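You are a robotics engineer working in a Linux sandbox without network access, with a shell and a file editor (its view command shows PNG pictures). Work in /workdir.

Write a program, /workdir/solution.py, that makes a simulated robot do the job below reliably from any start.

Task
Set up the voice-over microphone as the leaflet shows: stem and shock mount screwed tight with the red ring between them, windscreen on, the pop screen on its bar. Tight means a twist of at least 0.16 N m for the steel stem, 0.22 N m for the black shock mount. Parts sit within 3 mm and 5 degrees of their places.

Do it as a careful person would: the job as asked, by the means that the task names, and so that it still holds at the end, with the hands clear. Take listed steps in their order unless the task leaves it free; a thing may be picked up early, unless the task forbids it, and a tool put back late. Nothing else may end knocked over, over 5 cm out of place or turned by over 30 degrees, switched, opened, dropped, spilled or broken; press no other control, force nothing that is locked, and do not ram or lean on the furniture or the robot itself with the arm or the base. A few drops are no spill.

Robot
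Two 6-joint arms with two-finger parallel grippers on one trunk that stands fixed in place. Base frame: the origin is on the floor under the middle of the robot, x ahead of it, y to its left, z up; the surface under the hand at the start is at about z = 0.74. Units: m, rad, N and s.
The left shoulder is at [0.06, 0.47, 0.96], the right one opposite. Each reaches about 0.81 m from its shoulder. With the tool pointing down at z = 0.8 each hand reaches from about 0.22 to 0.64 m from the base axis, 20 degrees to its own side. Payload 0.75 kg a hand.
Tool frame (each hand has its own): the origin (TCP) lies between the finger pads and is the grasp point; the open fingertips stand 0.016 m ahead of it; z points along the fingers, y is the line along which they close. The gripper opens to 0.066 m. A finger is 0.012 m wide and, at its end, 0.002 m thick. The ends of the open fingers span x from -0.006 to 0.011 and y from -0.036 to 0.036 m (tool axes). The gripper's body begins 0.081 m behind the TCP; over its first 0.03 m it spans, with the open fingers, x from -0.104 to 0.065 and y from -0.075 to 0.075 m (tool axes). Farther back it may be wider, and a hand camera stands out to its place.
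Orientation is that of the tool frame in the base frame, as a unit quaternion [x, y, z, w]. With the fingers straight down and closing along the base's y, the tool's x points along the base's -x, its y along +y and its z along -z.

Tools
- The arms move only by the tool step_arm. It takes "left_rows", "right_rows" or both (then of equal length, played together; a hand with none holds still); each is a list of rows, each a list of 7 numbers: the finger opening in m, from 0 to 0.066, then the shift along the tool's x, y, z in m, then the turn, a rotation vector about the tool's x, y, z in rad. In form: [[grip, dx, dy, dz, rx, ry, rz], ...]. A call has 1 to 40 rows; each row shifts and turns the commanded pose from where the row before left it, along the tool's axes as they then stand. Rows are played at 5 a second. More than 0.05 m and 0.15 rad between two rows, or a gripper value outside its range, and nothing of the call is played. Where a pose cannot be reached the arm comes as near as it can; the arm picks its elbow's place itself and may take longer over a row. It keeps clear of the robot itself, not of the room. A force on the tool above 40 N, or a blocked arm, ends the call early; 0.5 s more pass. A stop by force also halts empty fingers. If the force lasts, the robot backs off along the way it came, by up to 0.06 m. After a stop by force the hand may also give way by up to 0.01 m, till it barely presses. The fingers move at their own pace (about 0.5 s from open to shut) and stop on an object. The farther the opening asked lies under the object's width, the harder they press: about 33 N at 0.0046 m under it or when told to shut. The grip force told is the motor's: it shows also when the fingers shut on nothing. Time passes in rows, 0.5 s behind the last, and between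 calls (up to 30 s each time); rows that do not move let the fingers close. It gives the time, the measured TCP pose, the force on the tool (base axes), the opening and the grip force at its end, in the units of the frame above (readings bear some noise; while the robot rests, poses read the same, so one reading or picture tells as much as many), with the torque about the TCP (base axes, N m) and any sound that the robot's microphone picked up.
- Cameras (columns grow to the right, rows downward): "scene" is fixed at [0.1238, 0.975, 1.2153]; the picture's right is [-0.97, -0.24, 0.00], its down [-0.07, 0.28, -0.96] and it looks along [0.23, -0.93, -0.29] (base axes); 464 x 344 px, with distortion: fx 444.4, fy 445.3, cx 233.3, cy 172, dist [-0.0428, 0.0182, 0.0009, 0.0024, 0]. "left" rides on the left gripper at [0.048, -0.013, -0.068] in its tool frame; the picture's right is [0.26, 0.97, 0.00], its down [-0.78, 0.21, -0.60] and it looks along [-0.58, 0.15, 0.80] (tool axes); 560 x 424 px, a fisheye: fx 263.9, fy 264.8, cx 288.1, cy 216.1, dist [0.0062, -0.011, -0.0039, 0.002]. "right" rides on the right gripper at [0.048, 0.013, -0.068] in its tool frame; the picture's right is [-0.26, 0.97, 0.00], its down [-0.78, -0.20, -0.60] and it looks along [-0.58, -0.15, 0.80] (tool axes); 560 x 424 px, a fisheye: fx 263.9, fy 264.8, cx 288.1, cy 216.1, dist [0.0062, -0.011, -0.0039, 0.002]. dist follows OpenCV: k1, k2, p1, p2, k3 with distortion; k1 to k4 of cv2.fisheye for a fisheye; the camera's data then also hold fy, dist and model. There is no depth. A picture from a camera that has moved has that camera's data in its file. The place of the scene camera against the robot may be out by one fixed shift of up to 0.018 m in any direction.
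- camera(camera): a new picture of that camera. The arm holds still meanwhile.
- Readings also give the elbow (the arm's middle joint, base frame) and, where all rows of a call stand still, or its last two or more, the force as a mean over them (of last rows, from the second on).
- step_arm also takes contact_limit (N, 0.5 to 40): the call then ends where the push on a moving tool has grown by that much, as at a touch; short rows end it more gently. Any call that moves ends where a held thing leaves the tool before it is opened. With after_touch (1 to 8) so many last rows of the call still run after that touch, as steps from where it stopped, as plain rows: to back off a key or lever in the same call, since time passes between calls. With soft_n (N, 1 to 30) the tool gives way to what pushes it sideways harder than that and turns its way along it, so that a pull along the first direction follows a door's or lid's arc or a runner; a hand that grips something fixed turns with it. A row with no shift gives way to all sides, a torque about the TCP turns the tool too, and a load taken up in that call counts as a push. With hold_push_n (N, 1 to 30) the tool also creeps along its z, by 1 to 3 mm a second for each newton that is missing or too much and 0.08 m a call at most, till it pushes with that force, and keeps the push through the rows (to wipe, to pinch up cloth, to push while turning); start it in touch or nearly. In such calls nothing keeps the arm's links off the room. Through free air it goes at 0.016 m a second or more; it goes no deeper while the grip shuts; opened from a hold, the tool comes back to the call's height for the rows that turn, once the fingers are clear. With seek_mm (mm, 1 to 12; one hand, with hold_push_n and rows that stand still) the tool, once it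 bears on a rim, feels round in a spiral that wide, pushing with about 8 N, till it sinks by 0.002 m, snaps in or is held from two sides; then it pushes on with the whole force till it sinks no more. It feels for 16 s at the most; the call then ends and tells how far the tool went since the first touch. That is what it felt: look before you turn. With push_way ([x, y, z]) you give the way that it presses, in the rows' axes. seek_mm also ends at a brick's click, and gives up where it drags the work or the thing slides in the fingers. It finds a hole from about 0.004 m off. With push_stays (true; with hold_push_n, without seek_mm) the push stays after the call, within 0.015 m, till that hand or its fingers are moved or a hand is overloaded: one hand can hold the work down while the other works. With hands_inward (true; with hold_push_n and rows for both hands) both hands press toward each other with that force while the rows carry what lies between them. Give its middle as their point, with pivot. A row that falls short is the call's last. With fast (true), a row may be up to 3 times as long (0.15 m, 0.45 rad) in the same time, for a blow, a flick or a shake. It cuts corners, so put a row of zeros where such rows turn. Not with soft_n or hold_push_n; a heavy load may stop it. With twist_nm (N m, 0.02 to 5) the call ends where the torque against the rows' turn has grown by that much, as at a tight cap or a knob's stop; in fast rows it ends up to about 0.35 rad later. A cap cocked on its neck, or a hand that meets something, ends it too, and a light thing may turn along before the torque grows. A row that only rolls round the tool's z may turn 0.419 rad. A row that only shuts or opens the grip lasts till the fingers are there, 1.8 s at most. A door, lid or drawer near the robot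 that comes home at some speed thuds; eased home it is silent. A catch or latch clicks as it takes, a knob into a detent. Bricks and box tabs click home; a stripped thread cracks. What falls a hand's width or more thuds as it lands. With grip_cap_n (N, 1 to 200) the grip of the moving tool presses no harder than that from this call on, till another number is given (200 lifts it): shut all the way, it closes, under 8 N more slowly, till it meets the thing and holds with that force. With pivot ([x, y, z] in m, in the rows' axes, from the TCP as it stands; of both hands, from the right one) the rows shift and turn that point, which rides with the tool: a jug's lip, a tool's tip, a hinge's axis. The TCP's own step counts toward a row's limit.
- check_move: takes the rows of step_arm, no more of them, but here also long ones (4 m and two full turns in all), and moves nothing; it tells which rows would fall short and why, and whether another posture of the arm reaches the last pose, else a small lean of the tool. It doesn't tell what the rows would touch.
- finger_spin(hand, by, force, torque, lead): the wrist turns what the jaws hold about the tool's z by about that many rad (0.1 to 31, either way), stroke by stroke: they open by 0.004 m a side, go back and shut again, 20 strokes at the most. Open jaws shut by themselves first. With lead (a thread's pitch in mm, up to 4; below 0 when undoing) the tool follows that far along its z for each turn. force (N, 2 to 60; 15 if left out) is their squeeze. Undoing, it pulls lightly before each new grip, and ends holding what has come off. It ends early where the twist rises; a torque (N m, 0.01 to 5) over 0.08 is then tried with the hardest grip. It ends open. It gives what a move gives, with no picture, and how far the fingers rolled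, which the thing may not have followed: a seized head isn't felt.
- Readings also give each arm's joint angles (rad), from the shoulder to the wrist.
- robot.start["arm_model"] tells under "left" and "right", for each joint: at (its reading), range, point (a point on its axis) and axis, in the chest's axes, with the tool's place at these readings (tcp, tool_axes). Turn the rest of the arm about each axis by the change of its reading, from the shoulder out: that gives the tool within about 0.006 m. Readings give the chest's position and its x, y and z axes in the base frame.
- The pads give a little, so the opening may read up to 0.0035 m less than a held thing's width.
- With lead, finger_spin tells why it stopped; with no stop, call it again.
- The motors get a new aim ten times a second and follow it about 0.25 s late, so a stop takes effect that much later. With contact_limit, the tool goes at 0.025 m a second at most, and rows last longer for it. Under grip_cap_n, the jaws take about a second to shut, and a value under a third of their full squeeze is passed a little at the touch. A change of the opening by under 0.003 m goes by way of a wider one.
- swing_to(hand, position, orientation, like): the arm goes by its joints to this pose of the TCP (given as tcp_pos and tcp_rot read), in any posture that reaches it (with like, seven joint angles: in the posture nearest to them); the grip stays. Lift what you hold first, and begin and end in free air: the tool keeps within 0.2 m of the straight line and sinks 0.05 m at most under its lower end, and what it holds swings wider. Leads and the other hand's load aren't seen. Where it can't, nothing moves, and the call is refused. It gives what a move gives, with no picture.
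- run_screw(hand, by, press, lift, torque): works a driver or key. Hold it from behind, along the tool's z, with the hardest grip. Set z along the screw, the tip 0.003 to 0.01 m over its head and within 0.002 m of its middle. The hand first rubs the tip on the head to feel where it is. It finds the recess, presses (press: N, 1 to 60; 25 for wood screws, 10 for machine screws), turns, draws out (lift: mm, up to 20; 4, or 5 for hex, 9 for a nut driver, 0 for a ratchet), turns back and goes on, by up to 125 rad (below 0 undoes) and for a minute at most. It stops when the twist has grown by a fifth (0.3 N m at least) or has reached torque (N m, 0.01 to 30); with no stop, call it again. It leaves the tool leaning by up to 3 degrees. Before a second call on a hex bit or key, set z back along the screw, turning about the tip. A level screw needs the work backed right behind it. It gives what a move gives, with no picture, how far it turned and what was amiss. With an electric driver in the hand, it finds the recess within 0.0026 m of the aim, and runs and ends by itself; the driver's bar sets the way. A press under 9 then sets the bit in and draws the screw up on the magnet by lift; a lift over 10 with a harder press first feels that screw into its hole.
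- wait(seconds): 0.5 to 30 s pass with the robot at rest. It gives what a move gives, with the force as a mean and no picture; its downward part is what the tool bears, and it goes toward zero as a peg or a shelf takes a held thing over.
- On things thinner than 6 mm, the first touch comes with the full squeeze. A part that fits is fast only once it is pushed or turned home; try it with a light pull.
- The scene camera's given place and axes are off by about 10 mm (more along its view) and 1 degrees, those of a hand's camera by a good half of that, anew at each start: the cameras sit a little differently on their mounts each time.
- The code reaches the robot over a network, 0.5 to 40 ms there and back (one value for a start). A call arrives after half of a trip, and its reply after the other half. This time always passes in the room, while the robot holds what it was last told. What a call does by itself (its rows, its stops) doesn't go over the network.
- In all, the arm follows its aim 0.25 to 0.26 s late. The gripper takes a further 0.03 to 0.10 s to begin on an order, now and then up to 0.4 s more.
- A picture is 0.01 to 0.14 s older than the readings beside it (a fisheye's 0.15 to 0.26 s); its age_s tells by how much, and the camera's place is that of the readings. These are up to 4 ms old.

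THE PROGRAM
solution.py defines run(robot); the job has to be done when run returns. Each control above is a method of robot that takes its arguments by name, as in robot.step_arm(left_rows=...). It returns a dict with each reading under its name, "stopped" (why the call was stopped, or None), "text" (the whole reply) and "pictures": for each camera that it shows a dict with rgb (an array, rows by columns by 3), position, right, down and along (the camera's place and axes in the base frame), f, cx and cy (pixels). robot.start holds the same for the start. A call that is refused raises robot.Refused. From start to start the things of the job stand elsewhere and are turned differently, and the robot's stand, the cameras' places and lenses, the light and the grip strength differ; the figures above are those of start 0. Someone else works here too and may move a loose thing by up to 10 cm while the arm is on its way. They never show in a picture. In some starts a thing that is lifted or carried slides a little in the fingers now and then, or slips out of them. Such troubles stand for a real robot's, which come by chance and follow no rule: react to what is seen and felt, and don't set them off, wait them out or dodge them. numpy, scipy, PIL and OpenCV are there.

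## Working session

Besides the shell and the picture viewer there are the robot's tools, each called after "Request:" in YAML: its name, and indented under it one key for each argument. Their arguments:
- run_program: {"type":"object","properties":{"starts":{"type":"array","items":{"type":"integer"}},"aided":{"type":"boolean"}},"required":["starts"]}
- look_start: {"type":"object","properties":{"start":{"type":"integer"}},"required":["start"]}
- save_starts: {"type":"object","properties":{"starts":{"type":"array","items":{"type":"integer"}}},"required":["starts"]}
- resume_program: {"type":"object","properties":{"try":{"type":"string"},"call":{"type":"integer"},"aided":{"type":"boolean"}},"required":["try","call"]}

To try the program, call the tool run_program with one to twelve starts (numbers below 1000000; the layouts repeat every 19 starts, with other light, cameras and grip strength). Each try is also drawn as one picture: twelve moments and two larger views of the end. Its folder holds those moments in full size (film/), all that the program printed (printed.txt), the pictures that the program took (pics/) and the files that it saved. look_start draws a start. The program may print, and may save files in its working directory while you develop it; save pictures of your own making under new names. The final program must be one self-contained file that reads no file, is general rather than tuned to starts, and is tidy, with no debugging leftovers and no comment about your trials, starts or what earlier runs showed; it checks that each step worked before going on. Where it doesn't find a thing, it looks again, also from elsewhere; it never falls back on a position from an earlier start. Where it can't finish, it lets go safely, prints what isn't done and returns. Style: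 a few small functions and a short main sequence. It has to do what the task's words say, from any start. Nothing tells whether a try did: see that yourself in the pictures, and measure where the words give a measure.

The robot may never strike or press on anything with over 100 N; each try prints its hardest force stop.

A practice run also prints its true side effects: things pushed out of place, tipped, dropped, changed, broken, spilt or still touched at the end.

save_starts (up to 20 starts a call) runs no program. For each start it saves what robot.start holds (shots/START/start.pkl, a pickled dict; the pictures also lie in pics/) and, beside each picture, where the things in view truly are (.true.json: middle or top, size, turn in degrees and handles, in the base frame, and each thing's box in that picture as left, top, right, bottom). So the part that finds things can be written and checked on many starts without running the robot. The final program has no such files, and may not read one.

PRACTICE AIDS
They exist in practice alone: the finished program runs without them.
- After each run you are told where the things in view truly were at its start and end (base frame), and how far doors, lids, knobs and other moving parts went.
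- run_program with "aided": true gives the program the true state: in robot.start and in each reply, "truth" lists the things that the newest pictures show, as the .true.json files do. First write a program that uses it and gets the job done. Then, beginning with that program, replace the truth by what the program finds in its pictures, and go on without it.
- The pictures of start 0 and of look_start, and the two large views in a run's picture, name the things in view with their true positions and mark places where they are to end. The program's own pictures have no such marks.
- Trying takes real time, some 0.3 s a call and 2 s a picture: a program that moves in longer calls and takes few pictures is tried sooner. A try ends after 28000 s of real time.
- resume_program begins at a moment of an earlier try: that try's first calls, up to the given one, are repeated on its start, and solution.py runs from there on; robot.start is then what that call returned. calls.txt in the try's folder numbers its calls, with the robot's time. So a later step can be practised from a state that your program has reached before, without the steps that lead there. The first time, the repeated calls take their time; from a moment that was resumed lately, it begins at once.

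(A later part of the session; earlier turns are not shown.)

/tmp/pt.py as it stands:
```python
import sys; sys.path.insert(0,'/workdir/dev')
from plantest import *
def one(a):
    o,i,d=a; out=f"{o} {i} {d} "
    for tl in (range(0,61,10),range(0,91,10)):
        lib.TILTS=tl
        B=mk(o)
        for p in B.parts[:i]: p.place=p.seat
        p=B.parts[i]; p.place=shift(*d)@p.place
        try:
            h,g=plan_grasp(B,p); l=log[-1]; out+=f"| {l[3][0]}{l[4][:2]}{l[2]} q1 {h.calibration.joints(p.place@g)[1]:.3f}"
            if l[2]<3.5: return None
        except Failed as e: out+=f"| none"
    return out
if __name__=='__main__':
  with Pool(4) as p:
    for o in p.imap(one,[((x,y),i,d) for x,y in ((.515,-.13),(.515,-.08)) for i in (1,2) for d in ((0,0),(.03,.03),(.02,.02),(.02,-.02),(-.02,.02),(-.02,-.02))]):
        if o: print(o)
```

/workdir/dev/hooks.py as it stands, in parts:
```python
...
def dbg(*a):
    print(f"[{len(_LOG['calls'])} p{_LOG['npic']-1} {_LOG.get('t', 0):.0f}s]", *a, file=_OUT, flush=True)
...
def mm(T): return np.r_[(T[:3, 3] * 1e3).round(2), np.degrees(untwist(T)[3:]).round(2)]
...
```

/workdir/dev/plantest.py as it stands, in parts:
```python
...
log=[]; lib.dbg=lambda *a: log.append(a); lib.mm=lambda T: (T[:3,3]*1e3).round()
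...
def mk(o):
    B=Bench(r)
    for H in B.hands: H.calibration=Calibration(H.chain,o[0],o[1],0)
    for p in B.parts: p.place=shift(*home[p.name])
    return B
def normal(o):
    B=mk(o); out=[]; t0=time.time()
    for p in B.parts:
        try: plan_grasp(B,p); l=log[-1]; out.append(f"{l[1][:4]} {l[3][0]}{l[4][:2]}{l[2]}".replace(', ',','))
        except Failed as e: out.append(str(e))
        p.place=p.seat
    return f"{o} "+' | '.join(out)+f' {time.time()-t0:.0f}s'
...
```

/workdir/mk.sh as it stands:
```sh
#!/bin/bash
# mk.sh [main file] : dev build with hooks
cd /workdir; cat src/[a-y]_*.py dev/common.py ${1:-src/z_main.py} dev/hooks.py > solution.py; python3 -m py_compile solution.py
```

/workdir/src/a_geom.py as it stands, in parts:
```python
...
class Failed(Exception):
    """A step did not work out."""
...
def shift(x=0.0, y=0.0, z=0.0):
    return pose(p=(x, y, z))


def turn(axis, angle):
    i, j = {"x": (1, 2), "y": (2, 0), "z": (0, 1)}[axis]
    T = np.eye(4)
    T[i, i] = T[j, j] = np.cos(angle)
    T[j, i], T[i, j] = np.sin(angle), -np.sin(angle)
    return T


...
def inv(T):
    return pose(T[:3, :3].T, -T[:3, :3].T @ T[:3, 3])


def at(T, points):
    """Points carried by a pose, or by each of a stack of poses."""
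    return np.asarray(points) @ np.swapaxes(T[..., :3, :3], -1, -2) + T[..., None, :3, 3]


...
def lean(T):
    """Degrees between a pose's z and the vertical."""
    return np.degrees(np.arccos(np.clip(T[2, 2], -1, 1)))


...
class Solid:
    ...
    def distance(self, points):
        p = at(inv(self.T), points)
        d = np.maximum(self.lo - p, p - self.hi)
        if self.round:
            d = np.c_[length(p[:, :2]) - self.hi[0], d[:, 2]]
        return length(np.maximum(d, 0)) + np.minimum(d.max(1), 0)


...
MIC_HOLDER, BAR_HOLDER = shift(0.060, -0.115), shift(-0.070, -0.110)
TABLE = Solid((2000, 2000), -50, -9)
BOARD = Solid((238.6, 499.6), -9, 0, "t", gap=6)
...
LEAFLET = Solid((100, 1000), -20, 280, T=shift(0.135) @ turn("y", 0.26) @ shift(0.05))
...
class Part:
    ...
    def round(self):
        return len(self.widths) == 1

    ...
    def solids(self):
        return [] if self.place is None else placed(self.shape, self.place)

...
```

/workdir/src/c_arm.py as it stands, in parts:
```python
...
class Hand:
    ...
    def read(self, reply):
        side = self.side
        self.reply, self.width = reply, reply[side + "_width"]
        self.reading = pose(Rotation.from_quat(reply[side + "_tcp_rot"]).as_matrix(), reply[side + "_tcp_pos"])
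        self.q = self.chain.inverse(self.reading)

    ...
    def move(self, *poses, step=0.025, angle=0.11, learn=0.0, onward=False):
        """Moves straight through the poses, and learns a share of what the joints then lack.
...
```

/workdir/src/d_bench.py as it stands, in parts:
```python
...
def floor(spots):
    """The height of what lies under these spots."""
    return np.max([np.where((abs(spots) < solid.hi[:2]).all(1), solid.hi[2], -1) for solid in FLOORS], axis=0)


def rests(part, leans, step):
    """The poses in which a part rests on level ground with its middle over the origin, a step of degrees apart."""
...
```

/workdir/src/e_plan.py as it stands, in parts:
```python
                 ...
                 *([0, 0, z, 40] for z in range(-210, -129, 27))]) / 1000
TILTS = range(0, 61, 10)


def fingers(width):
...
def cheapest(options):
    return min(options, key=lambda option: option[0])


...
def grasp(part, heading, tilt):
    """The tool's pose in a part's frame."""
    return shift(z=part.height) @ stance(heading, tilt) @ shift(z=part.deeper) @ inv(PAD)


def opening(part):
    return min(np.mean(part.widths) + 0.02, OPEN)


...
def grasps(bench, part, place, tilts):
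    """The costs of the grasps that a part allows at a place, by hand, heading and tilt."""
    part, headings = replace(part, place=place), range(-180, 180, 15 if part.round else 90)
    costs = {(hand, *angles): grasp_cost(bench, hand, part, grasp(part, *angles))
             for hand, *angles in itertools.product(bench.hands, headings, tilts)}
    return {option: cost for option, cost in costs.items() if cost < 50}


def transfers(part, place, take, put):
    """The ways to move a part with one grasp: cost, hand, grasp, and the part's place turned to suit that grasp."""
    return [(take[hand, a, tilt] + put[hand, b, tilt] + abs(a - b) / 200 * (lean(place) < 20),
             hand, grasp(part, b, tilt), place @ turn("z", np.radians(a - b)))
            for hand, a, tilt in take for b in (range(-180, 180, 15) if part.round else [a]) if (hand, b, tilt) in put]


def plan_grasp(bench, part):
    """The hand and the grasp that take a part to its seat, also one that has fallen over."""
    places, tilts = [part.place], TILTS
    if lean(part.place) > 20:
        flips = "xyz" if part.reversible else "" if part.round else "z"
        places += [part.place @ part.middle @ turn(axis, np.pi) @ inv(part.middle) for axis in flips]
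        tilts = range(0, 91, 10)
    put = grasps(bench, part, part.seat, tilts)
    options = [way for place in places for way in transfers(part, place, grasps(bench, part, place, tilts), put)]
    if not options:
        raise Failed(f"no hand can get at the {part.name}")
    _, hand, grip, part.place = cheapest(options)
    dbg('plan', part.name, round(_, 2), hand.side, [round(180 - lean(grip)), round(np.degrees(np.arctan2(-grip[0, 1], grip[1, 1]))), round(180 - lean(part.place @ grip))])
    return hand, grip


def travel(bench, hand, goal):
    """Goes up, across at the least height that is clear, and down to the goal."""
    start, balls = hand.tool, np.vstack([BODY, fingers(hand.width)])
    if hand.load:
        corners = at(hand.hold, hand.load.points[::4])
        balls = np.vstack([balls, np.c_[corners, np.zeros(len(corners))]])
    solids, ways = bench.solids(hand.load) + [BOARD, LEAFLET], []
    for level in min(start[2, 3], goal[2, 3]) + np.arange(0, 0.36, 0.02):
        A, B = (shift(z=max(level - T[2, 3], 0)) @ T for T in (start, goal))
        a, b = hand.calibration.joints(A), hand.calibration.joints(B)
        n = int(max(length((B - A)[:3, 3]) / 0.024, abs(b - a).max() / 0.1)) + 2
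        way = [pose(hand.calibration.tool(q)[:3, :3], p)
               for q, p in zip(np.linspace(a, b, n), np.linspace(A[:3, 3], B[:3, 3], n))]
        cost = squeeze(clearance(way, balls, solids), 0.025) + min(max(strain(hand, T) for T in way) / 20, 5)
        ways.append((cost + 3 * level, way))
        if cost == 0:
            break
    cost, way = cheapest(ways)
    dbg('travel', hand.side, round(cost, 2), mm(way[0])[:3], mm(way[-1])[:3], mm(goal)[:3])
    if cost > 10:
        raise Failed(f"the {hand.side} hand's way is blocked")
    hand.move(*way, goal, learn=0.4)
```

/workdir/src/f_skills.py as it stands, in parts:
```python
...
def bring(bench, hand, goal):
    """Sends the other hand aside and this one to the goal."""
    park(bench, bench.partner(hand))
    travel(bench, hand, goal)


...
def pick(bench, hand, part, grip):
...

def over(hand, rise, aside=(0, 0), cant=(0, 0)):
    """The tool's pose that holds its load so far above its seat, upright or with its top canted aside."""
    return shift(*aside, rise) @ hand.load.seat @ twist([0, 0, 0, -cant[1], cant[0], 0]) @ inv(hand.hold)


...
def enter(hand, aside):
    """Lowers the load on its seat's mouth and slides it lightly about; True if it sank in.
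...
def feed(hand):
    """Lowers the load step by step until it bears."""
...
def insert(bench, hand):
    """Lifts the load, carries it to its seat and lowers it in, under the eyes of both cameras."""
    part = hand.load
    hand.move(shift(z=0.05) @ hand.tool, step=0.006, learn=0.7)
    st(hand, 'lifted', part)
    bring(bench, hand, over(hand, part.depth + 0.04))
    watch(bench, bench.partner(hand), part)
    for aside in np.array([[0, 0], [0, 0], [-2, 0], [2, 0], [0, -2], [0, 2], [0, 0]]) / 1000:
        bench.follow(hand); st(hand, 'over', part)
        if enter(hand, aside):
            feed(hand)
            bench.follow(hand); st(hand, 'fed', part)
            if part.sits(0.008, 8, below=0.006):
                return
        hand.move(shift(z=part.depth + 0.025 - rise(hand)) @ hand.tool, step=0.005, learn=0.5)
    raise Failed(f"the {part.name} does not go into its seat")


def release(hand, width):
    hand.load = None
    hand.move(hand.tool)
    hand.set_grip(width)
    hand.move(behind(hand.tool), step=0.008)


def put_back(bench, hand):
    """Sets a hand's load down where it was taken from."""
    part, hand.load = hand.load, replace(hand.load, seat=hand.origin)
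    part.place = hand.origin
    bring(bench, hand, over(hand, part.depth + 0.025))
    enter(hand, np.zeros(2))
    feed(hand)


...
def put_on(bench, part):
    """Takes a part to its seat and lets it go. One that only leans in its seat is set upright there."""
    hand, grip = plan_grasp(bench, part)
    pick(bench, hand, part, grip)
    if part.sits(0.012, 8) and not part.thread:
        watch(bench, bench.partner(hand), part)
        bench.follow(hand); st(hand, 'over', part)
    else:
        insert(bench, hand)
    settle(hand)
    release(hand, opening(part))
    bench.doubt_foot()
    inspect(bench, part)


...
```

View /workdir/pics/v.png

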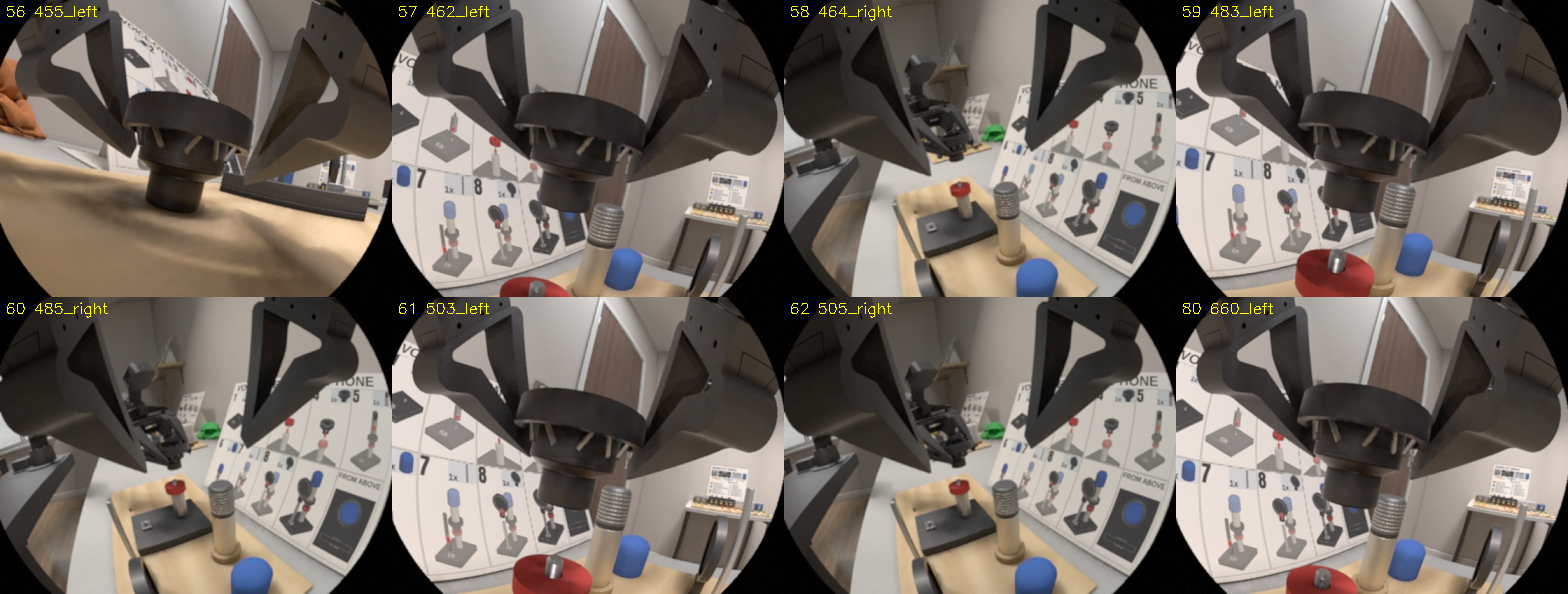

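```bash
cd /workdir; grep -H "found" runs/02[367]*/dbg.txt | grep -E "microphone|bar|pop|wind" | grep -vE ", [0-9], \[" | sed -E "s/runs.//; s/.dbg.txt:\[[^]]*\]//; s/ +/ /g" | awk '{k=$1 $3 $(NF-5) $(NF-4)} !(k in s){s[k]=1; print}' | cut -c1-170 | head -30; cat dev/mkdrop.sh; cat dev/drop*.py 2>/dev/null | head -40
```

```text
023_start201 found bar None [([-69, -188], 90.0, 100, [-2, 36])]
023_start203 found bar None [([20, -83], -79.0, 90, [0, 6])]
023_start204 found windscreen [ -15.26 -292.93 -9. 0. 0. 0. ] [([-21, -289], -31.0, 90, [-18, 49])]
023_start204 found microphone None [([10, -36], -161.0, 90, [14, 57])]
023_start205 found windscreen None [([41, -299], -7.0, 90, [-13, 44])]
023_start205 found microphone None [([-21, -44], -3.0, 90, [14, 58])]
023_start207 found bar None [([-66, -13], -107.0, 90, [20, 32])]
023_start207 found microphone None [([87, -167], -163.0, 100, [-7, 59])]
027_start244 found microphone [ 138.58 -155.38 6.95 -68.37 69.87 68.37] [([140, -90], 178.0, 90, [-14, 27])]
027_start247 found microphone [ 24.77 -71.08 15.95 89.66 53.39 -89.66] [([-9, -128], -30.0, 90, [-7, 38])]
#!/bin/bash
# mkdrop.sh "python lines"
cd /workdir; (cat src/z_main.py; sed -n '/# ---- forced drops/,$p' dev/drop_base.py; echo "$1") > dev/t9.py; ./mk.sh dev/t9.py
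# ---------------------------------------------------------------- the job

def assemble(bench, part):
    """Fits one part. After any trouble it clears the hands, looks again and starts over."""
    for attempt in range(6):
        try:
            if attempt or any(other.place is None for other in bench.parts):
                survey(bench)
            if part.place is None:
                raise Failed(f"the {part.name} is not found")
            if not part.sits():
                put_on(bench, part)
            if part.thread:
                tighten(bench, part)
            part.place, part.seated = part.seat, True
            return print(f"The {part.name} is fitted.")
        except Failed as trouble:
            dbg('FAILED', trouble)
            print(f"Trouble: {trouble}.")
            clear_hands(bench)
    raise Failed(f"the {part.name} could not be fitted")


def run(robot):
    bench = Bench(robot)
    try:
        for hand in bench.hands:
            hand.swing(hand.rest)
        for hand in bench.hands:
            wake(bench, hand)
            park(bench, hand)
        for part in bench.parts:
            assemble(bench, part)
    except (Failed, robot.Refused) as trouble:
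        print(f"Giving up: {trouble}.")
    clear_hands(bench)
    missing = [part.name for part in bench.parts if not part.seated]
    print("Not done: " + ", ".join(missing) + "." if missing else "The microphone is set up.")
```

```bash
cd /workdir; mkdir -p keep/src30; cp src/*.py keep/src30/; python3 - <<'E'
def sub(p,a,b):
    s=open(p).read(); assert s.count(a)==1,(p,a,s.count(a)); open(p,'w').write(s.replace(a,b))
f='src/e_plan.py'
s=open(f).read()
a=s.index('def transfers('); b=s.index('def travel(')
s=s[:a]+'''def transfers(part, takes, put):
    """The ways to move a part with one grasp: cost, hand, grasp, and the part's place turned to suit that grasp."""
    ways = [(np.inf, None, None, None)]
    for place, take in takes:
        for hand, a, tilt in take:
            ways += [(take[hand, a, tilt] + put[hand, b, tilt] + abs(a - b) / 200 * (lean(place) < 20),
                      hand, grasp(part, b, tilt), place @ turn("z", np.radians(a - b)))
                     for b in (range(-180, 180, 15) if part.round else [a]) if (hand, b, tilt) in put]
    return ways


def stopovers(bench, part):
    """Free places on the board, away from its pegs, where a part can be set down as it rests now."""
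    leans = part.lying[:1] if lean(part.place) > 20 else [(0, 0)]
    for spot, rest in itertools.product(CLEARINGS, rests(part, leans, 90)):
        place = shift(*spot) @ rest
        if min(solid.distance(at(place, part.points)).min() for solid in bench.solids(part)) > 0.01:
            yield place


def plan_move(bench, part):
    """The hand, the grasp and the end of a part's next move: its seat, or a stopover if that is much easier."""
    places, tilts = [part.place], TILTS
    if lean(part.place) > 20:
        flips = "xyz" if part.reversible else "" if part.round else "z"
        places += [part.place @ part.middle @ turn(axis, np.pi) @ inv(part.middle) for axis in flips]
        tilts = range(0, MAXT, 10)
    takes, put = [(T, grasps(bench, part, T, tilts)) for T in places], grasps(bench, part, part.seat, tilts)
    options = [(*cheapest(transfers(part, takes, put)), part.seat)]
    for stop in stopovers(bench, part) if options[0][0] > 4 else ():
        there = grasps(bench, part, stop, tilts)
        (first, *way), (second, *_) = cheapest(transfers(part, takes, there)), cheapest(transfers(part, [(stop, there)], put))
        options.append((first + second + 0.5, *way, stop))
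    cost, hand, grip, place, end = cheapest(options)
    if cost == np.inf:
        raise Failed(f"no hand can get at the {part.name}")
    part.place = place
    dbg('plan', part.name, round(cost, 2), hand.side, [round(180 - lean(grip)), round(np.degrees(np.arctan2(-grip[0, 1], grip[1, 1]))), round(180 - lean(part.place @ grip))], round(options[0][0], 1), mm(end)[:2])
    return hand, grip, end


'''+s[b:]
s=s.replace("TILTS = range(0, 61, 10)\n","TILTS = range(0, 61, 10)\nMAXT = 91\n")
open(f,'w').write(s)
sub('src/a_geom.py',"TABLE = Solid","CLEARINGS = (-0.01, 0.09), (-0.06, 0.195)\nTABLE = Solid")
E
cd dev; sed -i 's/plan_grasp/plan_move/' plantest.py; python3 plantest.py normal | cut -c1-180; cat > pt2.py <<'E'
from plantest import *
def one(a):
    o,i,x,y,z,yaw=a; out=''
    for mt in (91,121):
        lib.MAXT=mt; B=mk(o); t0=time.time()
        for p in B.parts[:i]: p.place=p.seat
        p=B.parts[i]; p.place=shift(x/1e3,y/1e3,z/1e3)@turn('z',np.radians(yaw))@list(rests(p,p.lying[:1],180))[1]
        try: plan_move(B,p); l=log[-1]; out+=f"| direct {l[5]:5} best {l[2]:5.1f} {l[3][0]} {time.time()-t0:2.0f}s"
        except Failed as e: out+=f"| none {time.time()-t0:2.0f}s"
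    return f"{a} {out}"
if __name__=='__main__':
  rng=np.random.default_rng(1); C=[]
  while len(C)<24:
    i=3 if len(C)<16 else 5; o=(float(rng.choice([.365,.415,.465,.515])),float(rng.choice([-.08,-.03,.02]))); B=mk(o)
    for p in B.parts[:i]: p.place=p.seat
    p=B.parts[i]; x,y=(p.place[:2,3]*1e3+rng.normal(size=2)*60).round().tolist(); yaw=int(rng.integers(-180,180)); z=float(floor(np.array([[x,y]])/1e3)[0]*1e3)
    T=shift(x/1e3,y/1e3,z/1e3)@turn('z',np.radians(yaw))@list(rests(p,p.lying[:1],180))[1]
    if min(s.distance(at(T,p.points)).min() for s in B.solids(p)+[BOARD,LEAFLET])>-.001: C.append((o,i,x,y,z,yaw))
  with Pool(2) as p:
    for o in p.imap(one,C): print(o)
E
time python3 pt2.py
```

```text
(0.365, -0.13) stem r[0,60]0.07 | ring r[10,45]0.44 | shoc r[10,45]0.67 | micr r[0,45]0.06 | wind r[0,45]0.12 | bar r[40,0]2.64 | pop  r[40,90]7.29 7s
(0.365, -0.08) stem r[0,60]0.07 | ring r[20,60]0.79 | shoc r[30,60]1.28 | micr r[0,45]0.27 | wind r[10,30]0.44 | bar r[40,0]2.6 | pop  r[40,90]6.97 6s
(0.365, 0.02) stem l[0,-60]0.35 | ring l[10,-45]0.9 | shoc l[10,-45]0.4 | micr r[20,60]1.07 | wind r[30,60]1.62 | bar r[40,0]2.51 | pop  r[50,90]4.46 6s
(0.465, -0.13) stem r[0,45]0.22 | ring r[20,45]0.79 | shoc r[30,45]1.19 | micr r[10,30]0.63 | wind r[20,45]0.95 | bar r[40,0]2.29 | pop  r[50,90]3.39 4s
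(0.465, -0.08) stem r[10,45]0.73 | ring r[30,45]1.14 | shoc r[40,15]2.28 | micr r[20,45]0.77 | wind r[30,45]1.59 | bar r[40,0]2.24 | pop  r[50,90]3.26 4s
(0.465, 0.02) stem l[20,-45]0.93 | ring l[20,-45]1.53 | shoc l[30,-45]1.5 | micr r[40,60]1.85 | wind r[40,45]2.4 | bar r[40,0]2.16 | pop  r[50,90]3.16 3s
(0.515, -0.13) stem r[10,45]0.51 | ring r[30,45]1.16 | shoc r[40,60]1.97 | micr r[20,30]0.99 | wind r[30,45]1.63 | bar r[40,0]2.36 | pop  r[50,90]3.24 3s
(0.515, -0.08) stem r[20,45]0.79 | ring r[40,15]1.94 | shoc l[20,-45]3.96 | micr r[30,45]1.19 | wind r[40,45]2.0 | bar r[40,0]2.17 | pop  r[50,90]3.2 3s
(0.515, 0.02) stem l[30,-45]1.52 | ring l[30,-45]1.85 | shoc l[40,-45]1.91 | micr r[50,60]2.58 | wind r[50,45]2.58 | bar r[40,0]2.25 | pop  r[50,90]3.1 3s
((0.515, -0.08), 3, 87.0, -147.0, 0.0, -68) | none  3s| none  4s
((0.515, -0.08), 3, 3.0, -121.0, 0.0, 62) | none  3s| none  4s
((0.415, -0.03), 3, 52.0, -113.0, 0.0, -142) | direct  32.1 best  32.1 r  4s| direct  32.1 best  32.1 r  5s
((0.415, 0.02), 3, -3.0, -169.0, 0.0, -74) | none  4s| none  5s
((0.515, 0.02), 3, 32.0, -41.0, 19.5, -15) | direct  15.1 best  15.2 r  3s| direct  15.1 best  15.2 r  4s
((0.365, -0.03), 3, 70.0, -82.0, 0.0, 21) | none  4s| none  5s
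((0.365, -0.03), 3, 21.0, -129.0, 0.0, 152) | direct  12.4 best  12.4 r  4s| direct  12.4 best   9.0 r  5s
((0.415, 0.02), 3, -36.0, -6.0, 19.5, -77) | none  4s| direct   inf best  15.3 l  5s
((0.415, -0.08), 3, 65.0, -88.0, 0.0, -14) | none  4s| none  5s
((0.415, -0.08), 3, 68.0, -99.0, 0.0, -20) | none  4s| none  5s
((0.515, -0.08), 3, 30.0, -103.0, 0.0, 161) | none  3s| direct   inf best  13.0 r  4s
((0.515, -0.08), 3, -41.0, -147.0, 0.0, 11) | direct   9.6 best   9.7 r  3s| direct   9.6 best   9.7 r  4s
((0.415, -0.03), 3, 53.0, -130.0, 0.0, -173) | none  5s| none  5s
((0.365, -0.03), 3, 23.0, -98.0, 0.0, -167) | direct  48.2 best  48.2 r  5s| direct  48.2 best  44.9 r  6s
((0.465, -0.03), 3, -6.0, -183.0, 0.0, -133) | direct   6.6 best   6.6 r  4s| direct   6.6 best   6.6 r  5s
((0.465, 0.02), 3, 49.0, -103.0, 0.0, -138) | none  4s| none  5s
((0.515, -0.03), 5, 11.0, -4.0, 19.5, -85) | none  1s| none  1s
((0.465, -0.08), 5, -46.0, 43.0, 19.5, -31) | direct  17.0 best  17.0 r  1s| direct  17.0 best  17.0 r  1s
((0.365, -0.08), 5, -198.0, -96.0, -9.0, 154) | none  1s| none  1s
((0.415, -0.08), 5, -80.0, -61.0, 0.0, 133) | none  1s| none  1s
((0.365, -0.03), 5, -25.0, -174.0, 0.0, 58) | none  1s| none  1s
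((0.465, -0.03), 5, -116.0, -107.0, 0.0, 62) | direct   9.9 best   9.9 r  1s| direct   9.9 best   9.9 r  1s
((0.365, 0.02), 5, -25.0, -115.0, 0.0, -147) | none  1s| none  1s
((0.465, -0.08), 5, -42.0, -175.0, 0.0, 88) | none  1s| none  1s
real	1m21.184s
user	2m37.386s
sys	0m0.732s
```

```bash
cd /workdir; python3 - <<'E'
def sub(p,a,b):
    s=open(p).read(); assert s.count(a)==1,(p,a,s.count(a)); open(p,'w').write(s.replace(a,b))
f='src/e_plan.py'
s=open(f).read()
a=s.index('def transfers('); b=s.index('def travel(')
s=s[:a]+'''def transfer(part, takes, put):
    """The best way to move a part with one grasp: cost, hand, grasp, and the part's place turned to suit it."""
    ways = [(np.inf, None, None, part.place)]
    for place, take in takes:
        for hand, a, tilt in take:
            ways += [(take[hand, a, tilt] + put[hand, b, tilt] + abs(a - b) / 200 * (lean(place) < 20),
                      hand, grasp(part, b, tilt), place @ turn("z", np.radians(a - b)))
                     for b in (range(-180, 180, 15) if part.round else [a]) if (hand, b, tilt) in put]
    return cheapest(ways)


def stopovers(bench, part):
    """The clear places on the board where a part can be stood."""
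    return [T for T in CLEARINGS
            if part.round and all(solid.distance(at(T, part.points)).min() > 0.01 for solid in bench.solids(part))]


def plan_move(bench, part):
    """The hand, the grasp and the end of a part's next move: its seat, or a stopover if that is easier."""
    places, tilts = [part.place], TILTS
    if lean(part.place) > 20:
        flips = "xyz" if part.reversible else "" if part.round else "z"
        places += [part.place @ part.middle @ turn(axis, np.pi) @ inv(part.middle) for axis in flips]
        tilts = range(0, 91, 10)
    takes, put = [(T, grasps(bench, part, T, tilts)) for T in places], grasps(bench, part, part.seat, tilts)
    options = [(*transfer(part, takes, put), part.seat)]
    for stop in stopovers(bench, part) if options[0][0] > 4 else ():
        there = grasps(bench, part, stop, tilts)
        cost, *way = transfer(part, takes, there)
        options.append((cost + transfer(part, [(stop, there)], put)[0] + 0.5, *way, stop))
    _, hand, grip, part.place, end = cheapest(options)
    if not hand:
        raise Failed(f"no hand can get at the {part.name}")
    dbg('plan', part.name, round(_, 2), hand.side, [round(180 - lean(grip)), round(np.degrees(np.arctan2(-grip[0, 1], grip[1, 1]))), round(180 - lean(part.place @ grip))], round(options[0][0], 1), mm(end)[:2])
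    return hand, grip, end


'''+s[b:]
s=s.replace("MAXT = 91\n","")
open(f,'w').write(s)
sub('src/a_geom.py',"CLEARINGS = (-0.01, 0.09), (-0.06, 0.195)\n","CLEARINGS = shift(-0.010, 0.090), shift(-0.060, 0.195)    # places on the board without pegs or holders\n")
f='src/f_skills.py'
sub(f,'''    """Lifts the load, carries it to its seat and lowers it in, under the eyes of both cameras."""
    part = hand.load
    hand.move(shift(z=0.05) @ hand.tool, step=0.006, learn=0.7)
''','''    """Lifts the load, carries it to its seat and lowers it in, under the eyes of both cameras."""
    part = hand.load
    lift(hand)
''')
sub(f,'''def over(hand''','''def lift(hand):
    hand.move(shift(z=0.05) @ hand.tool, step=0.006, learn=0.7)


def over(hand''')
sub(f,'''def put_back(bench, hand):
    """Sets a hand's load down where it was taken from."""
    part, hand.load = hand.load, replace(hand.load, seat=hand.origin)
    part.place = hand.origin
    bring(bench, hand, over(hand, part.depth + 0.025))
    enter(hand, np.zeros(2))
    feed(hand)
''','''def set_down(bench, hand, place):
    """Leaves a hand's load somewhere else than in its seat."""
    part, hand.load = hand.load, replace(hand.load, seat=place)
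    part.place = place
    bring(bench, hand, over(hand, part.depth + 0.025))
    enter(hand, np.zeros(2))
    feed(hand)
    release(hand, opening(part))
''')
sub(f,"put_back(bench, hand)","set_down(bench, hand, hand.origin)")
sub(f,'''    hand, grip = plan_grasp(bench, part)
    pick(bench, hand, part, grip)
''','''    hand, grip, end = plan_move(bench, part)
    pick(bench, hand, part, grip)
    if end is not part.seat:
        lift(hand)
        set_down(bench, hand, end)
        return put_on(bench, part)
''')
E
./mk.sh; cd dev; sed -i 's/plan_grasp(B,p)/plan_move(B,p)[:2]/; s/l\[2\]<3.5/l[5]<3.5/; s/{l\[2\]} q1/{l[2]} {l[5]} {l[6]} q1/; s/for tl in (range(0,61,10),range(0,91,10))/for tl in (range(0,61,10),)/' /tmp/pt.py; python3 /tmp/pt.py
```

```text
(0.515, -0.13) 2 (0.03, 0.03) | l[40, 0]3.84 inf [-60. 195.] q1 1.063
(0.515, -0.13) 2 (0.02, 0.02) | r[50, 0]3.99 4.0 [30.  0.] q1 1.188
(0.515, -0.08) 2 (0, 0) | l[20, -45]3.96 6.7 [-60. 195.] q1 1.058
(0.515, -0.08) 2 (0.03, 0.03) | l[30, 0]4.29 5.8 [-60. 195.] q1 0.970
(0.515, -0.08) 2 (0.02, 0.02) | l[30, 0]4.3 6.7 [-60. 195.] q1 0.962
(0.515, -0.08) 2 (0.02, -0.02) | l[30, -75]4.53 6.7 [-60. 195.] q1 1.068
(0.515, -0.08) 2 (-0.02, 0.02) | l[20, -45]3.48 6.7 [-60. 195.] q1 0.933
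```

Request:
run_program:
  starts: [333,352,304,371]
  aided: true

```text
start 333: the program ran to its end; ended at 1007 s after 835 calls; force stops 0; side effects: none; picture: runs/031_start333/film.png
truly, at the start (base frame, m): red damper ring middle [0.445, 0.11, 0.755], turned -90.0 degrees; silver microphone middle [0.575, -0.195, 0.814], turned -90.0 degrees; blue windscreen middle [0.565, -0.275, 0.778], turned -90.0 degrees; flat steel bar middle [0.445, -0.19, 0.824], turned -90.0 degrees; round pop screen middle [0.455, -0.265, 0.806], turned -90.0 degrees; steel stem middle [0.445, 0.03, 0.789], turned -90.0 degrees; black shock mount middle [0.56, 0.07, 0.77], turned -90.0 degrees; microphone foot middle [0.515, -0.08, 0.764], turned -90.0 degrees; microphone parts board middle [0.515, -0.08, 0.755], turned -90.0 degrees
truly, at the end (base frame, m): red damper ring middle [0.546, -0.078, 0.835], turned -121.0 degrees; silver microphone middle [0.546, -0.078, 0.926], turned -90.0 degrees; blue windscreen middle [0.547, -0.079, 0.984], turned -120.0 degrees; flat steel bar middle [0.474, -0.078, 0.83], turned -91.0 degrees; round pop screen middle [0.474, -0.079, 0.944], turned -91.0 degrees; steel stem middle [0.546, -0.079, 0.81], turned 90.0 degrees; black shock mount middle [0.546, -0.079, 0.862], turned 86.0 degrees; silver sleeve middle [0.595, 0.495, 0.792], turned -90.0 degrees; silver sleeve middle [0.595, 0.55, 0.792], turned -90.0 degrees; black thumb nut middle [0.595, 0.435, 0.757], turned -90.0 degrees; silver sleeve middle [0.66, 0.495, 0.792], turned -90.0 degrees; silver sleeve middle [0.66, 0.55, 0.792], turned -90.0 degrees; black thumb nut middle [0.655, 0.435, 0.757], turned -90.0 degrees
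The stem is fitted.
The ring is fitted.
The shock mount is fitted.
The microphone is fitted.
The windscreen is fitted.
The bar is fitted.
The pop screen is fitted.
The microphone is set up.

start 352: the program ran to its end; ended at 1056 s after 897 calls; force stops 0; side effects: none; picture: runs/031_start352/film.png
truly, at the start (base frame, m): red damper ring middle [0.445, 0.11, 0.755], turned -90.0 degrees; silver microphone middle [0.575, -0.195, 0.814], turned -90.0 degrees; blue windscreen middle [0.565, -0.275, 0.778], turned -90.0 degrees; flat steel bar middle [0.445, -0.19, 0.824], turned -90.0 degrees; round pop screen middle [0.455, -0.265, 0.806], turned -90.0 degrees; steel stem middle [0.445, 0.03, 0.789], turned -90.0 degrees; black shock mount middle [0.56, 0.07, 0.77], turned -90.0 degrees; microphone foot middle [0.515, -0.08, 0.764], turned -90.0 degrees; microphone parts board middle [0.515, -0.08, 0.755], turned -90.0 degrees; microphone leaflet middle [0.762, -0.15, 0.873], turned -86.0 degrees
truly, at the end (base frame, m): red damper ring middle [0.547, -0.079, 0.835], turned -108.0 degrees; silver microphone middle [0.547, -0.078, 0.926], turned -91.0 degrees; blue windscreen middle [0.548, -0.079, 0.984], turned -119.0 degrees; flat steel bar middle [0.474, -0.078, 0.83], turned -90.0 degrees; round pop screen middle [0.474, -0.079, 0.944], turned -90.0 degrees; steel stem middle [0.547, -0.079, 0.81], turned 90.0 degrees; black shock mount middle [0.547, -0.079, 0.862], turned 69.0 degrees; silver sleeve middle [0.595, 0.495, 0.792], turned -90.0 degrees; silver sleeve middle [0.595, 0.55, 0.792], turned -90.0 degrees; black thumb nut middle [0.595, 0.435, 0.757], turned -90.0 degrees; silver sleeve middle [0.66, 0.495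, 0.792], turned -90.0 degrees; silver sleeve middle [0.66, 0.55, 0.792], turned -90.0 degrees; black thumb nut middle [0.655, 0.435, 0.757], turned -90.0 degrees
The stem is fitted.
The ring is fitted.
Trouble: the shock mount is no longer where it was.
The shock mount is fitted.
The microphone is fitted.
The windscreen is fitted.
The bar is fitted.
The pop screen is fitted.
The microphone is set up.

start 304: the program ran to its end; ended at 1077 s after 857 calls; force stops 0; side effects: none; picture: runs/031_start304/film.png
truly, at the start (base frame, m): red damper ring middle [0.41, 0.129, 0.755], turned 51.0 degrees; silver microphone middle [0.525, -0.195, 0.814], turned -90.0 degrees; blue windscreen middle [0.515, -0.275, 0.778], turned -90.0 degrees; flat steel bar middle [0.395, -0.19, 0.824], turned -90.0 degrees; round pop screen middle [0.405, -0.265, 0.806], turned -90.0 degrees; steel stem middle [0.395, 0.03, 0.789], turned -90.0 degrees; black shock mount middle [0.51, 0.07, 0.77], turned -90.0 degrees; microphone foot middle [0.465, -0.08, 0.764], turned -90.0 degrees; microphone parts board middle [0.465, -0.08, 0.755], turned -90.0 degrees; microphone leaflet middle [0.724, -0.161, 0.873], turned -92.0 degrees
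truly, at the end (base frame, m): red damper ring middle [0.497, -0.082, 0.835], turned 6.0 degrees; silver microphone middle [0.497, -0.082, 0.926], turned -75.0 degrees; blue windscreen middle [0.497, -0.082, 0.984], turned -120.0 degrees; flat steel bar middle [0.424, -0.08, 0.83], turned -92.0 degrees; round pop screen middle [0.427, -0.08, 0.944], turned -92.0 degrees; steel stem middle [0.497, -0.082, 0.81], turned 88.0 degrees; black shock mount middle [0.497, -0.082, 0.862], turned 86.0 degrees; silver sleeve middle [0.545, 0.495, 0.792], turned -90.0 degrees; silver sleeve middle [0.545, 0.55, 0.792], turned -90.0 degrees; black thumb nut middle [0.545, 0.435, 0.757], turned -90.0 degrees; silver sleeve middle [0.61, 0.495, 0.792], turned -90.0 degrees; silver sleeve middle [0.61, 0.55, 0.792], turned -90.0 degrees; black thumb nut middle [0.665, 0.435, 0.757], turned -90.0 degrees
The stem is fitted.
The ring is fitted.
The shock mount is fitted.
The microphone is fitted.
The windscreen is fitted.
Trouble: the bar is not seen on its seat.
The bar is fitted.
The pop screen is fitted.
The microphone is set up.

start 371: the program ran to its end; ended at 1175 s after 970 calls; force stops 0; side effects: none; picture: runs/031_start371/film.png
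truly, at the start (base frame, m): red damper ring middle [0.445, 0.11, 0.755], turned -90.0 degrees; silver microphone middle [0.575, -0.195, 0.814], turned -90.0 degrees; blue windscreen middle [0.565, -0.275, 0.778], turned -90.0 degrees; flat steel bar middle [0.445, -0.19, 0.824], turned -90.0 degrees; round pop screen middle [0.455, -0.265, 0.806], turned -90.0 degrees; steel stem middle [0.445, 0.03, 0.789], turned -90.0 degrees; black shock mount middle [0.56, 0.07, 0.77], turned -90.0 degrees; silver sleeve middle [0.595, 0.55, 0.792], turned -90.0 degrees; microphone foot middle [0.515, -0.08, 0.764], turned -90.0 degrees; silver sleeve middle [0.595, 0.495, 0.792], turned -90.0 degrees; drive chassis middle [0.628, 0.74, 0.817], turned -90.0 degrees; microphone parts board middle [0.515, -0.08, 0.755], turned -90.0 degrees; silver sleeve middle [0.66, 0.55, 0.792], turned -90.0 degrees; silver sleeve middle [0.66, 0.495, 0.792], turned -90.0 degrees; black thumb nut middle [0.595, 0.435, 0.757], turned -90.0 degrees; microphone leaflet middle [0.762, -0.15, 0.873], turned -86.0 degrees
truly, at the end (base frame, m): red damper ring middle [0.546, -0.079, 0.835], turned -128.0 degrees; silver microphone middle [0.546, -0.079, 0.926], turned -91.0 degrees; blue windscreen middle [0.547, -0.079, 0.984], turned -120.0 degrees; flat steel bar middle [0.474, -0.079, 0.83], turned -91.0 degrees; round pop screen middle [0.474, -0.079, 0.944], turned -91.0 degrees; steel stem middle [0.546, -0.08, 0.81], turned 90.0 degrees; black shock mount middle [0.546, -0.08, 0.862], turned 96.0 degrees; silver sleeve middle [0.595, 0.495, 0.792], turned -90.0 degrees; silver sleeve middle [0.595, 0.55, 0.792], turned -90.0 degrees; black thumb nut middle [0.595, 0.435, 0.757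], turned -90.0 degrees; silver sleeve middle [0.66, 0.495, 0.792], turned -90.0 degrees; silver sleeve middle [0.66, 0.55, 0.792], turned -90.0 degrees; black thumb nut middle [0.655, 0.435, 0.757], turned -90.0 degrees
The stem is fitted.
The ring is fitted.
Trouble: the shock mount is not seen as it should lie in the fingers.
Trouble: the shock mount is no longer where it was.
The shock mount is fitted.
The microphone is fitted.
The windscreen is fitted.
The bar is fitted.
The pop screen is fitted.
The microphone is set up.
```

```bash
cd /workdir; for s in 352 371; do echo == $s; grep -E "plan shock|shock mount (at|shut|lifted|over|fed)|FAILED|found shock|<<" runs/031_start$s/dbg.txt | sed -E "s/ F \[.*\] w / w /; s/\('hold.*//; s/ +/ /g" | cut -c1-160; done; echo; grep -B16 "FAILED the shock mount is not seen as" runs/031_start371/dbg.txt | sed -E "s/ +/ /g" | cut -c1-130;  grep -E "(bar|pop screen) (over|fed|gap)|FAILED" runs/031_start304/dbg.txt | sed -E "s/ F \[.*\] w / w /; s/\('hold.*//; s/ +/ /g" | cut -c1-160; grep -B3 "FAILED the bar" runs/031_start304/dbg.txt | head -2| cut -c1-130
```

```text
== 352
[41 p11 60s] found shock mount [ 44.87 150.32 0. 0. 0. 0.03] [([45, 150], -90.0, 0, [0, 42])]
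[377 p48 414s] plan shock mount 4.31 left [30, -15, 30] 16.2 [-60. 195.]
[387 p51 431s] shock mount at [ 43.85 151.01 0.24 0. 0. -14.97] w 0.0659 0.0 [([45, 150], -90.0, 0, [0, 42])] 
[388 p51 432s] shock mount shut [ 43.85 151.01 0.24 0. 0. -14.97] w 0.0548 30.0 [([46, 150], -90.0, 0, [0, 42])] 
[399 p51 447s] plan shock mount 2.33 right [40, 60, 40] 2.3 [30. 0.]
[403 p52 459s] FAILED the shock mount is no longer where it was
[427 p58 502s] found shock mount [ 4.34 122.15 0. 0. 0. 0.02] [([5, 122], -76.0, 0, [0, 42])]
[427 p58 502s] plan shock mount 2.2 right [40, 15, 40] 2.2 [30. 0.]
[439 p62 520s] shock mount at [ 4.29 121.63 -0.34 0. 0. 15.02] w 0.0658 0.0 [([5, 122], -76.0, 0, [0, 42])] 
[440 p62 521s] shock mount shut [ 4.29 121.63 -0.34 -0. 0. 15.02] w 0.0542 30.4 [([6, 123], -76.0, 0, [0, 42])] 
[441 p62 524s] shock mount lifted [ 5.28 120.33 46.67 -0.48 0.27 14.61] w 0.0542 29.6 [([8, 121], -77.0, 1, [46, 89])] 
[447 p64 532s] shock mount over [ 32.02 -2.89 142.43 0.16 -0.07 -0.31] w 0.0542 29.7 [([33, -3], -91.0, 0, [142, 184])] 
[458 p66 545s] shock mount fed [30. -0.02 96.27 0. 0.01 -0.14] w 0.0542 30.2 [([30, 0], -91.0, 0, [96, 138])] 
== 371
[41 p11 60s] found shock mount [ 44.76 150.44 0. 0. 0. 0.04] [([45, 150], -90.0, 0, [0, 42])]
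[390 p49 444s] plan shock mount 4.39 left [30, -15, 30] 16.2 [-60. 195.]
[400 p52 460s] shock mount at [ 43.26 151.47 0.27 0. 0. -14.96] w 0.066 0.1 [([45, 150], -90.0, 0, [0, 42])] 
[401 p52 462s] shock mount shut [ 43.26 151.47 0.27 0. -0. -14.96] w 0.0548 24.1 [([46, 150], -90.0, 0, [0, 42])] 
[414 p52 480s] plan shock mount 2.4 right [40, 60, 40] 2.4 [30. 0.]
[424 p55 498s] shock mount at [-57.35 193.8 0.04 0. 0. -0. ] w 0.0661 0.1 [([-55, 194], -75.0, 0, [0, 42])] 
[425 p55 500s] shock mount shut [-57.35 193.8 0.04 -0. 0. -0. ] w 0.0541 24.5 [([-55, 194], -75.0, 0, [0, 42])] 
[426 p55 502s] shock mount lifted [-58.39 194.57 48.63 0.03 0.14 0.05] w 0.0541 23.6 [([-56, 194], -75.0, 0, [48, 91])] 
[432 p57 511s] shock mount over [ 28.89 -7.81 139.08 -0.06 1.08 -0.23] w 0.054 23.5 [([31, -7], -75.0, 2, [137, 181])] 
[453 p59 534s] FAILED the shock mount is not seen as it should lie in the fingers
[493 p65 601s] found shock mount [-58.66 194.23 0.04 0. 0. 0.03] [([-56, 194], -75.0, 0, [0, 42])]
[493 p65 601s] plan shock mount 2.51 right [40, 60, 40] 2.5 [30. 0.]
[496 p66 608s] FAILED the shock mount is no longer where it was
[520 p72 650s] found shock mount [-17.46 146.63 0. 0. 0. 0.04] [([-16, 146], -74.0, 0, [0, 42])]
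[520 p72 650s] plan shock mount 1.91 right [40, 60, 40] 1.9 [30. 0.]
[529 p75 663s] shock mount at [-17.47 145.86 0.06 0. 0. -14.96] w 0.066 0.0 [([-16, 146], -74.0, 0, [0, 42])] 
[530 p75 664s] shock mount shut [-17.47 145.86 0.06 -0. 0. -14.96] w 0.0547 24.2 [([-15, 147], -74.0, 0, [0, 43])] 
[531 p75 667s] shock mount lifted [-16.66 144.32 46.57 -0.38 -0.03 -14.98] w 0.0546 24.2 [([-14, 145], -74.0, 0, [47, 89])] 
[537 p77 676s] shock mount over [ 30.22 -2.86 142.42 -0.35 0.47 0.11] w 0.0547 23.9 [([31, -2], -59.0, 0, [141, 184])] 
[557 p79 696s] shock mount fed [31.81 2.91 98.66 2.89 -2.74 -0.04] w 0.0535 20.5 [([30, 0], -60.0, 0, [96, 138])] 

[453 p59 534s] fit correct: share 1.00 n 84 m 1.66 |u| 0.6 d [-0.1 -0.1 0.2 0.1 0.3 0.3]
[453 p59 534s] fit fit:shock mount share 0.50 n 198 m 0.69 |u| 1.1 d [ 0.1 -0.1 0.5 -2.2 13.1 1.7]
[453 p59 534s] fit fit:shock mount share 0.45 n 171 m 0.60 |u| 2.1 d [ 0.1 0. -6.2 -1.1 -25.1 0.9]
[453 p59 534s] fit fit:shock mount share 0.39 n 270 m 0.53 |u| 1.8 d [ 2. 0.2 -11.4 16.1 -220.8 -1.3]
[453 p59 534s] fit fit:shock mount share 0.21 n 339 m 0.27 |u| 1.5 d [-0.7 -0.2 -1.2 -1.2 7.6 0.8]
[453 p59 534s] fit fit:shock mount share 0.50 n 386 m 0.63 |u| 3.8 d [ 4. 0.2 7.5 -2.4 175.6 2.9]
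[453 p59 534s] fit fit:shock mount share 0.53 n 361 m 0.69 |u| 1.7 d [ 6.7 1.1 4.4 -4.2 175.5 3.1]
[453 p59 534s] fit fit:shock mount share 0.34 n 360 m 0.43 |u| 1.3 d [ 1.1 0.2 0.5 -1. 0.8 1. ]
[453 p59 534s] fit fit:shock mount share 0.52 n 390 m 0.66 |u| 2.9 d [ -1.9 -0.3 3.7 -2.9 175.5 2.1]
[453 p59 534s] fit fit:shock mount share 0.55 n 369 m 0.70 |u| 1.6 d [ 0.7 1.4 0.6 -3.9 176.1 3.8]
[453 p59 534s] fit fit:shock mount share 0.32 n 382 m 0.41 |u| 1.4 d [ 1. 0.2 -0.8 2.1 7. -1.6]
[453 p59 534s] fit fit:shock mount share 0.35 n 384 m 0.46 |u| 2.6 d [ -6.4 -0.2 0.6 12.1 -42.3 -10.1]
[453 p59 534s] fit fit:shock mount share 0.36 n 380 m 0.47 |u| 1.2 d [ -6.4 -0.3 0.4 24.4 -44.5 -3.7]
[453 p59 534s] fit fit:shock mount share 0.22 n 455 m 0.28 |u| 1.9 d [ 1.1 1.4 0.6 -0.2 -6.1 1.5]
[453 p59 534s] fit fit:shock mount share 0.25 n 451 m 0.32 |u| 2.2 d [ -3.4 0.5 3.4 0.8 -96.7 0.6]
[453 p59 534s] fit fit:shock mount share 0.37 n 293 m 0.47 |u| 2.3 d [ 4. 1.6 -1.1 2.2 397.3 3.6]
[453 p59 534s] FAILED the shock mount is not seen as it should lie in the fingers
[718 p91 881s] bar over [-42.14 2.45 66.09 -0.32 -0.68 0.17] w 0.0112 28.2 [([-42, 4], -92.0, 0, [66, 216])] 
[736 p93 900s] bar fed [-42.09 0.3 3.71 -0.35 1.05 0.79] w 0.0112 29.5 [([-40, 2], -91.0, 1, [6, 156])] 
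[745 p95 909s] bar gap [-42.17 0.46 5.78 -0.08 -1.75 0.36] w 0.0659 0.1 [([-44, 2], -91.0, 2, [6, 156])] 
[745 p95 909s] FAILED the bar is not seen on its seat
[789 p106 981s] bar over [-41.83 0.68 3.92 -0.15 -1.19 0.59] w 0.011 28.9 [([-44, 2], -92.0, 2, [6, 156])] 
[797 p108 989s] bar gap [-41.76 -0.33 5.68 -0.12 -0.3 0.43] w 0.0659 0.1 [([-42, 0], -92.0, 0, [6, 156])] 
[819 p114 1029s] pop screen over [-38.48 1.23 200.77 0.25 -0.7 -0.41] w 0.0154 28.7 [([-39, 2], -92.0, 1, [200, 315])] 
[838 p116 1050s] pop screen fed [-41.12 1.71 138.72 0.21 0.02 -0.48] w 0.0154 28.9 [([-41, 3], -92.0, 1, [137, 253])] 
[847 p118 1059s] pop screen gap [-43.09 -0.18 138.53 0.38 2.61 0.01] w 0.0659 0.1 [([-40, 1], -92.0, 3, [138, 252])] 
[745 p95 909s]   fit correct: share 0.99 n 187 m 1.61 |u| 0.8 d [-0.  -0.3  0.  -0.5 -0.1 -0.1]
[745 p95 909s]   fit fit:bar share 0.83 n 132 m 1.16 |u| 2.0 d [ -2.5   0.5  -0.3  -1.3 -30.6   6.4]
```

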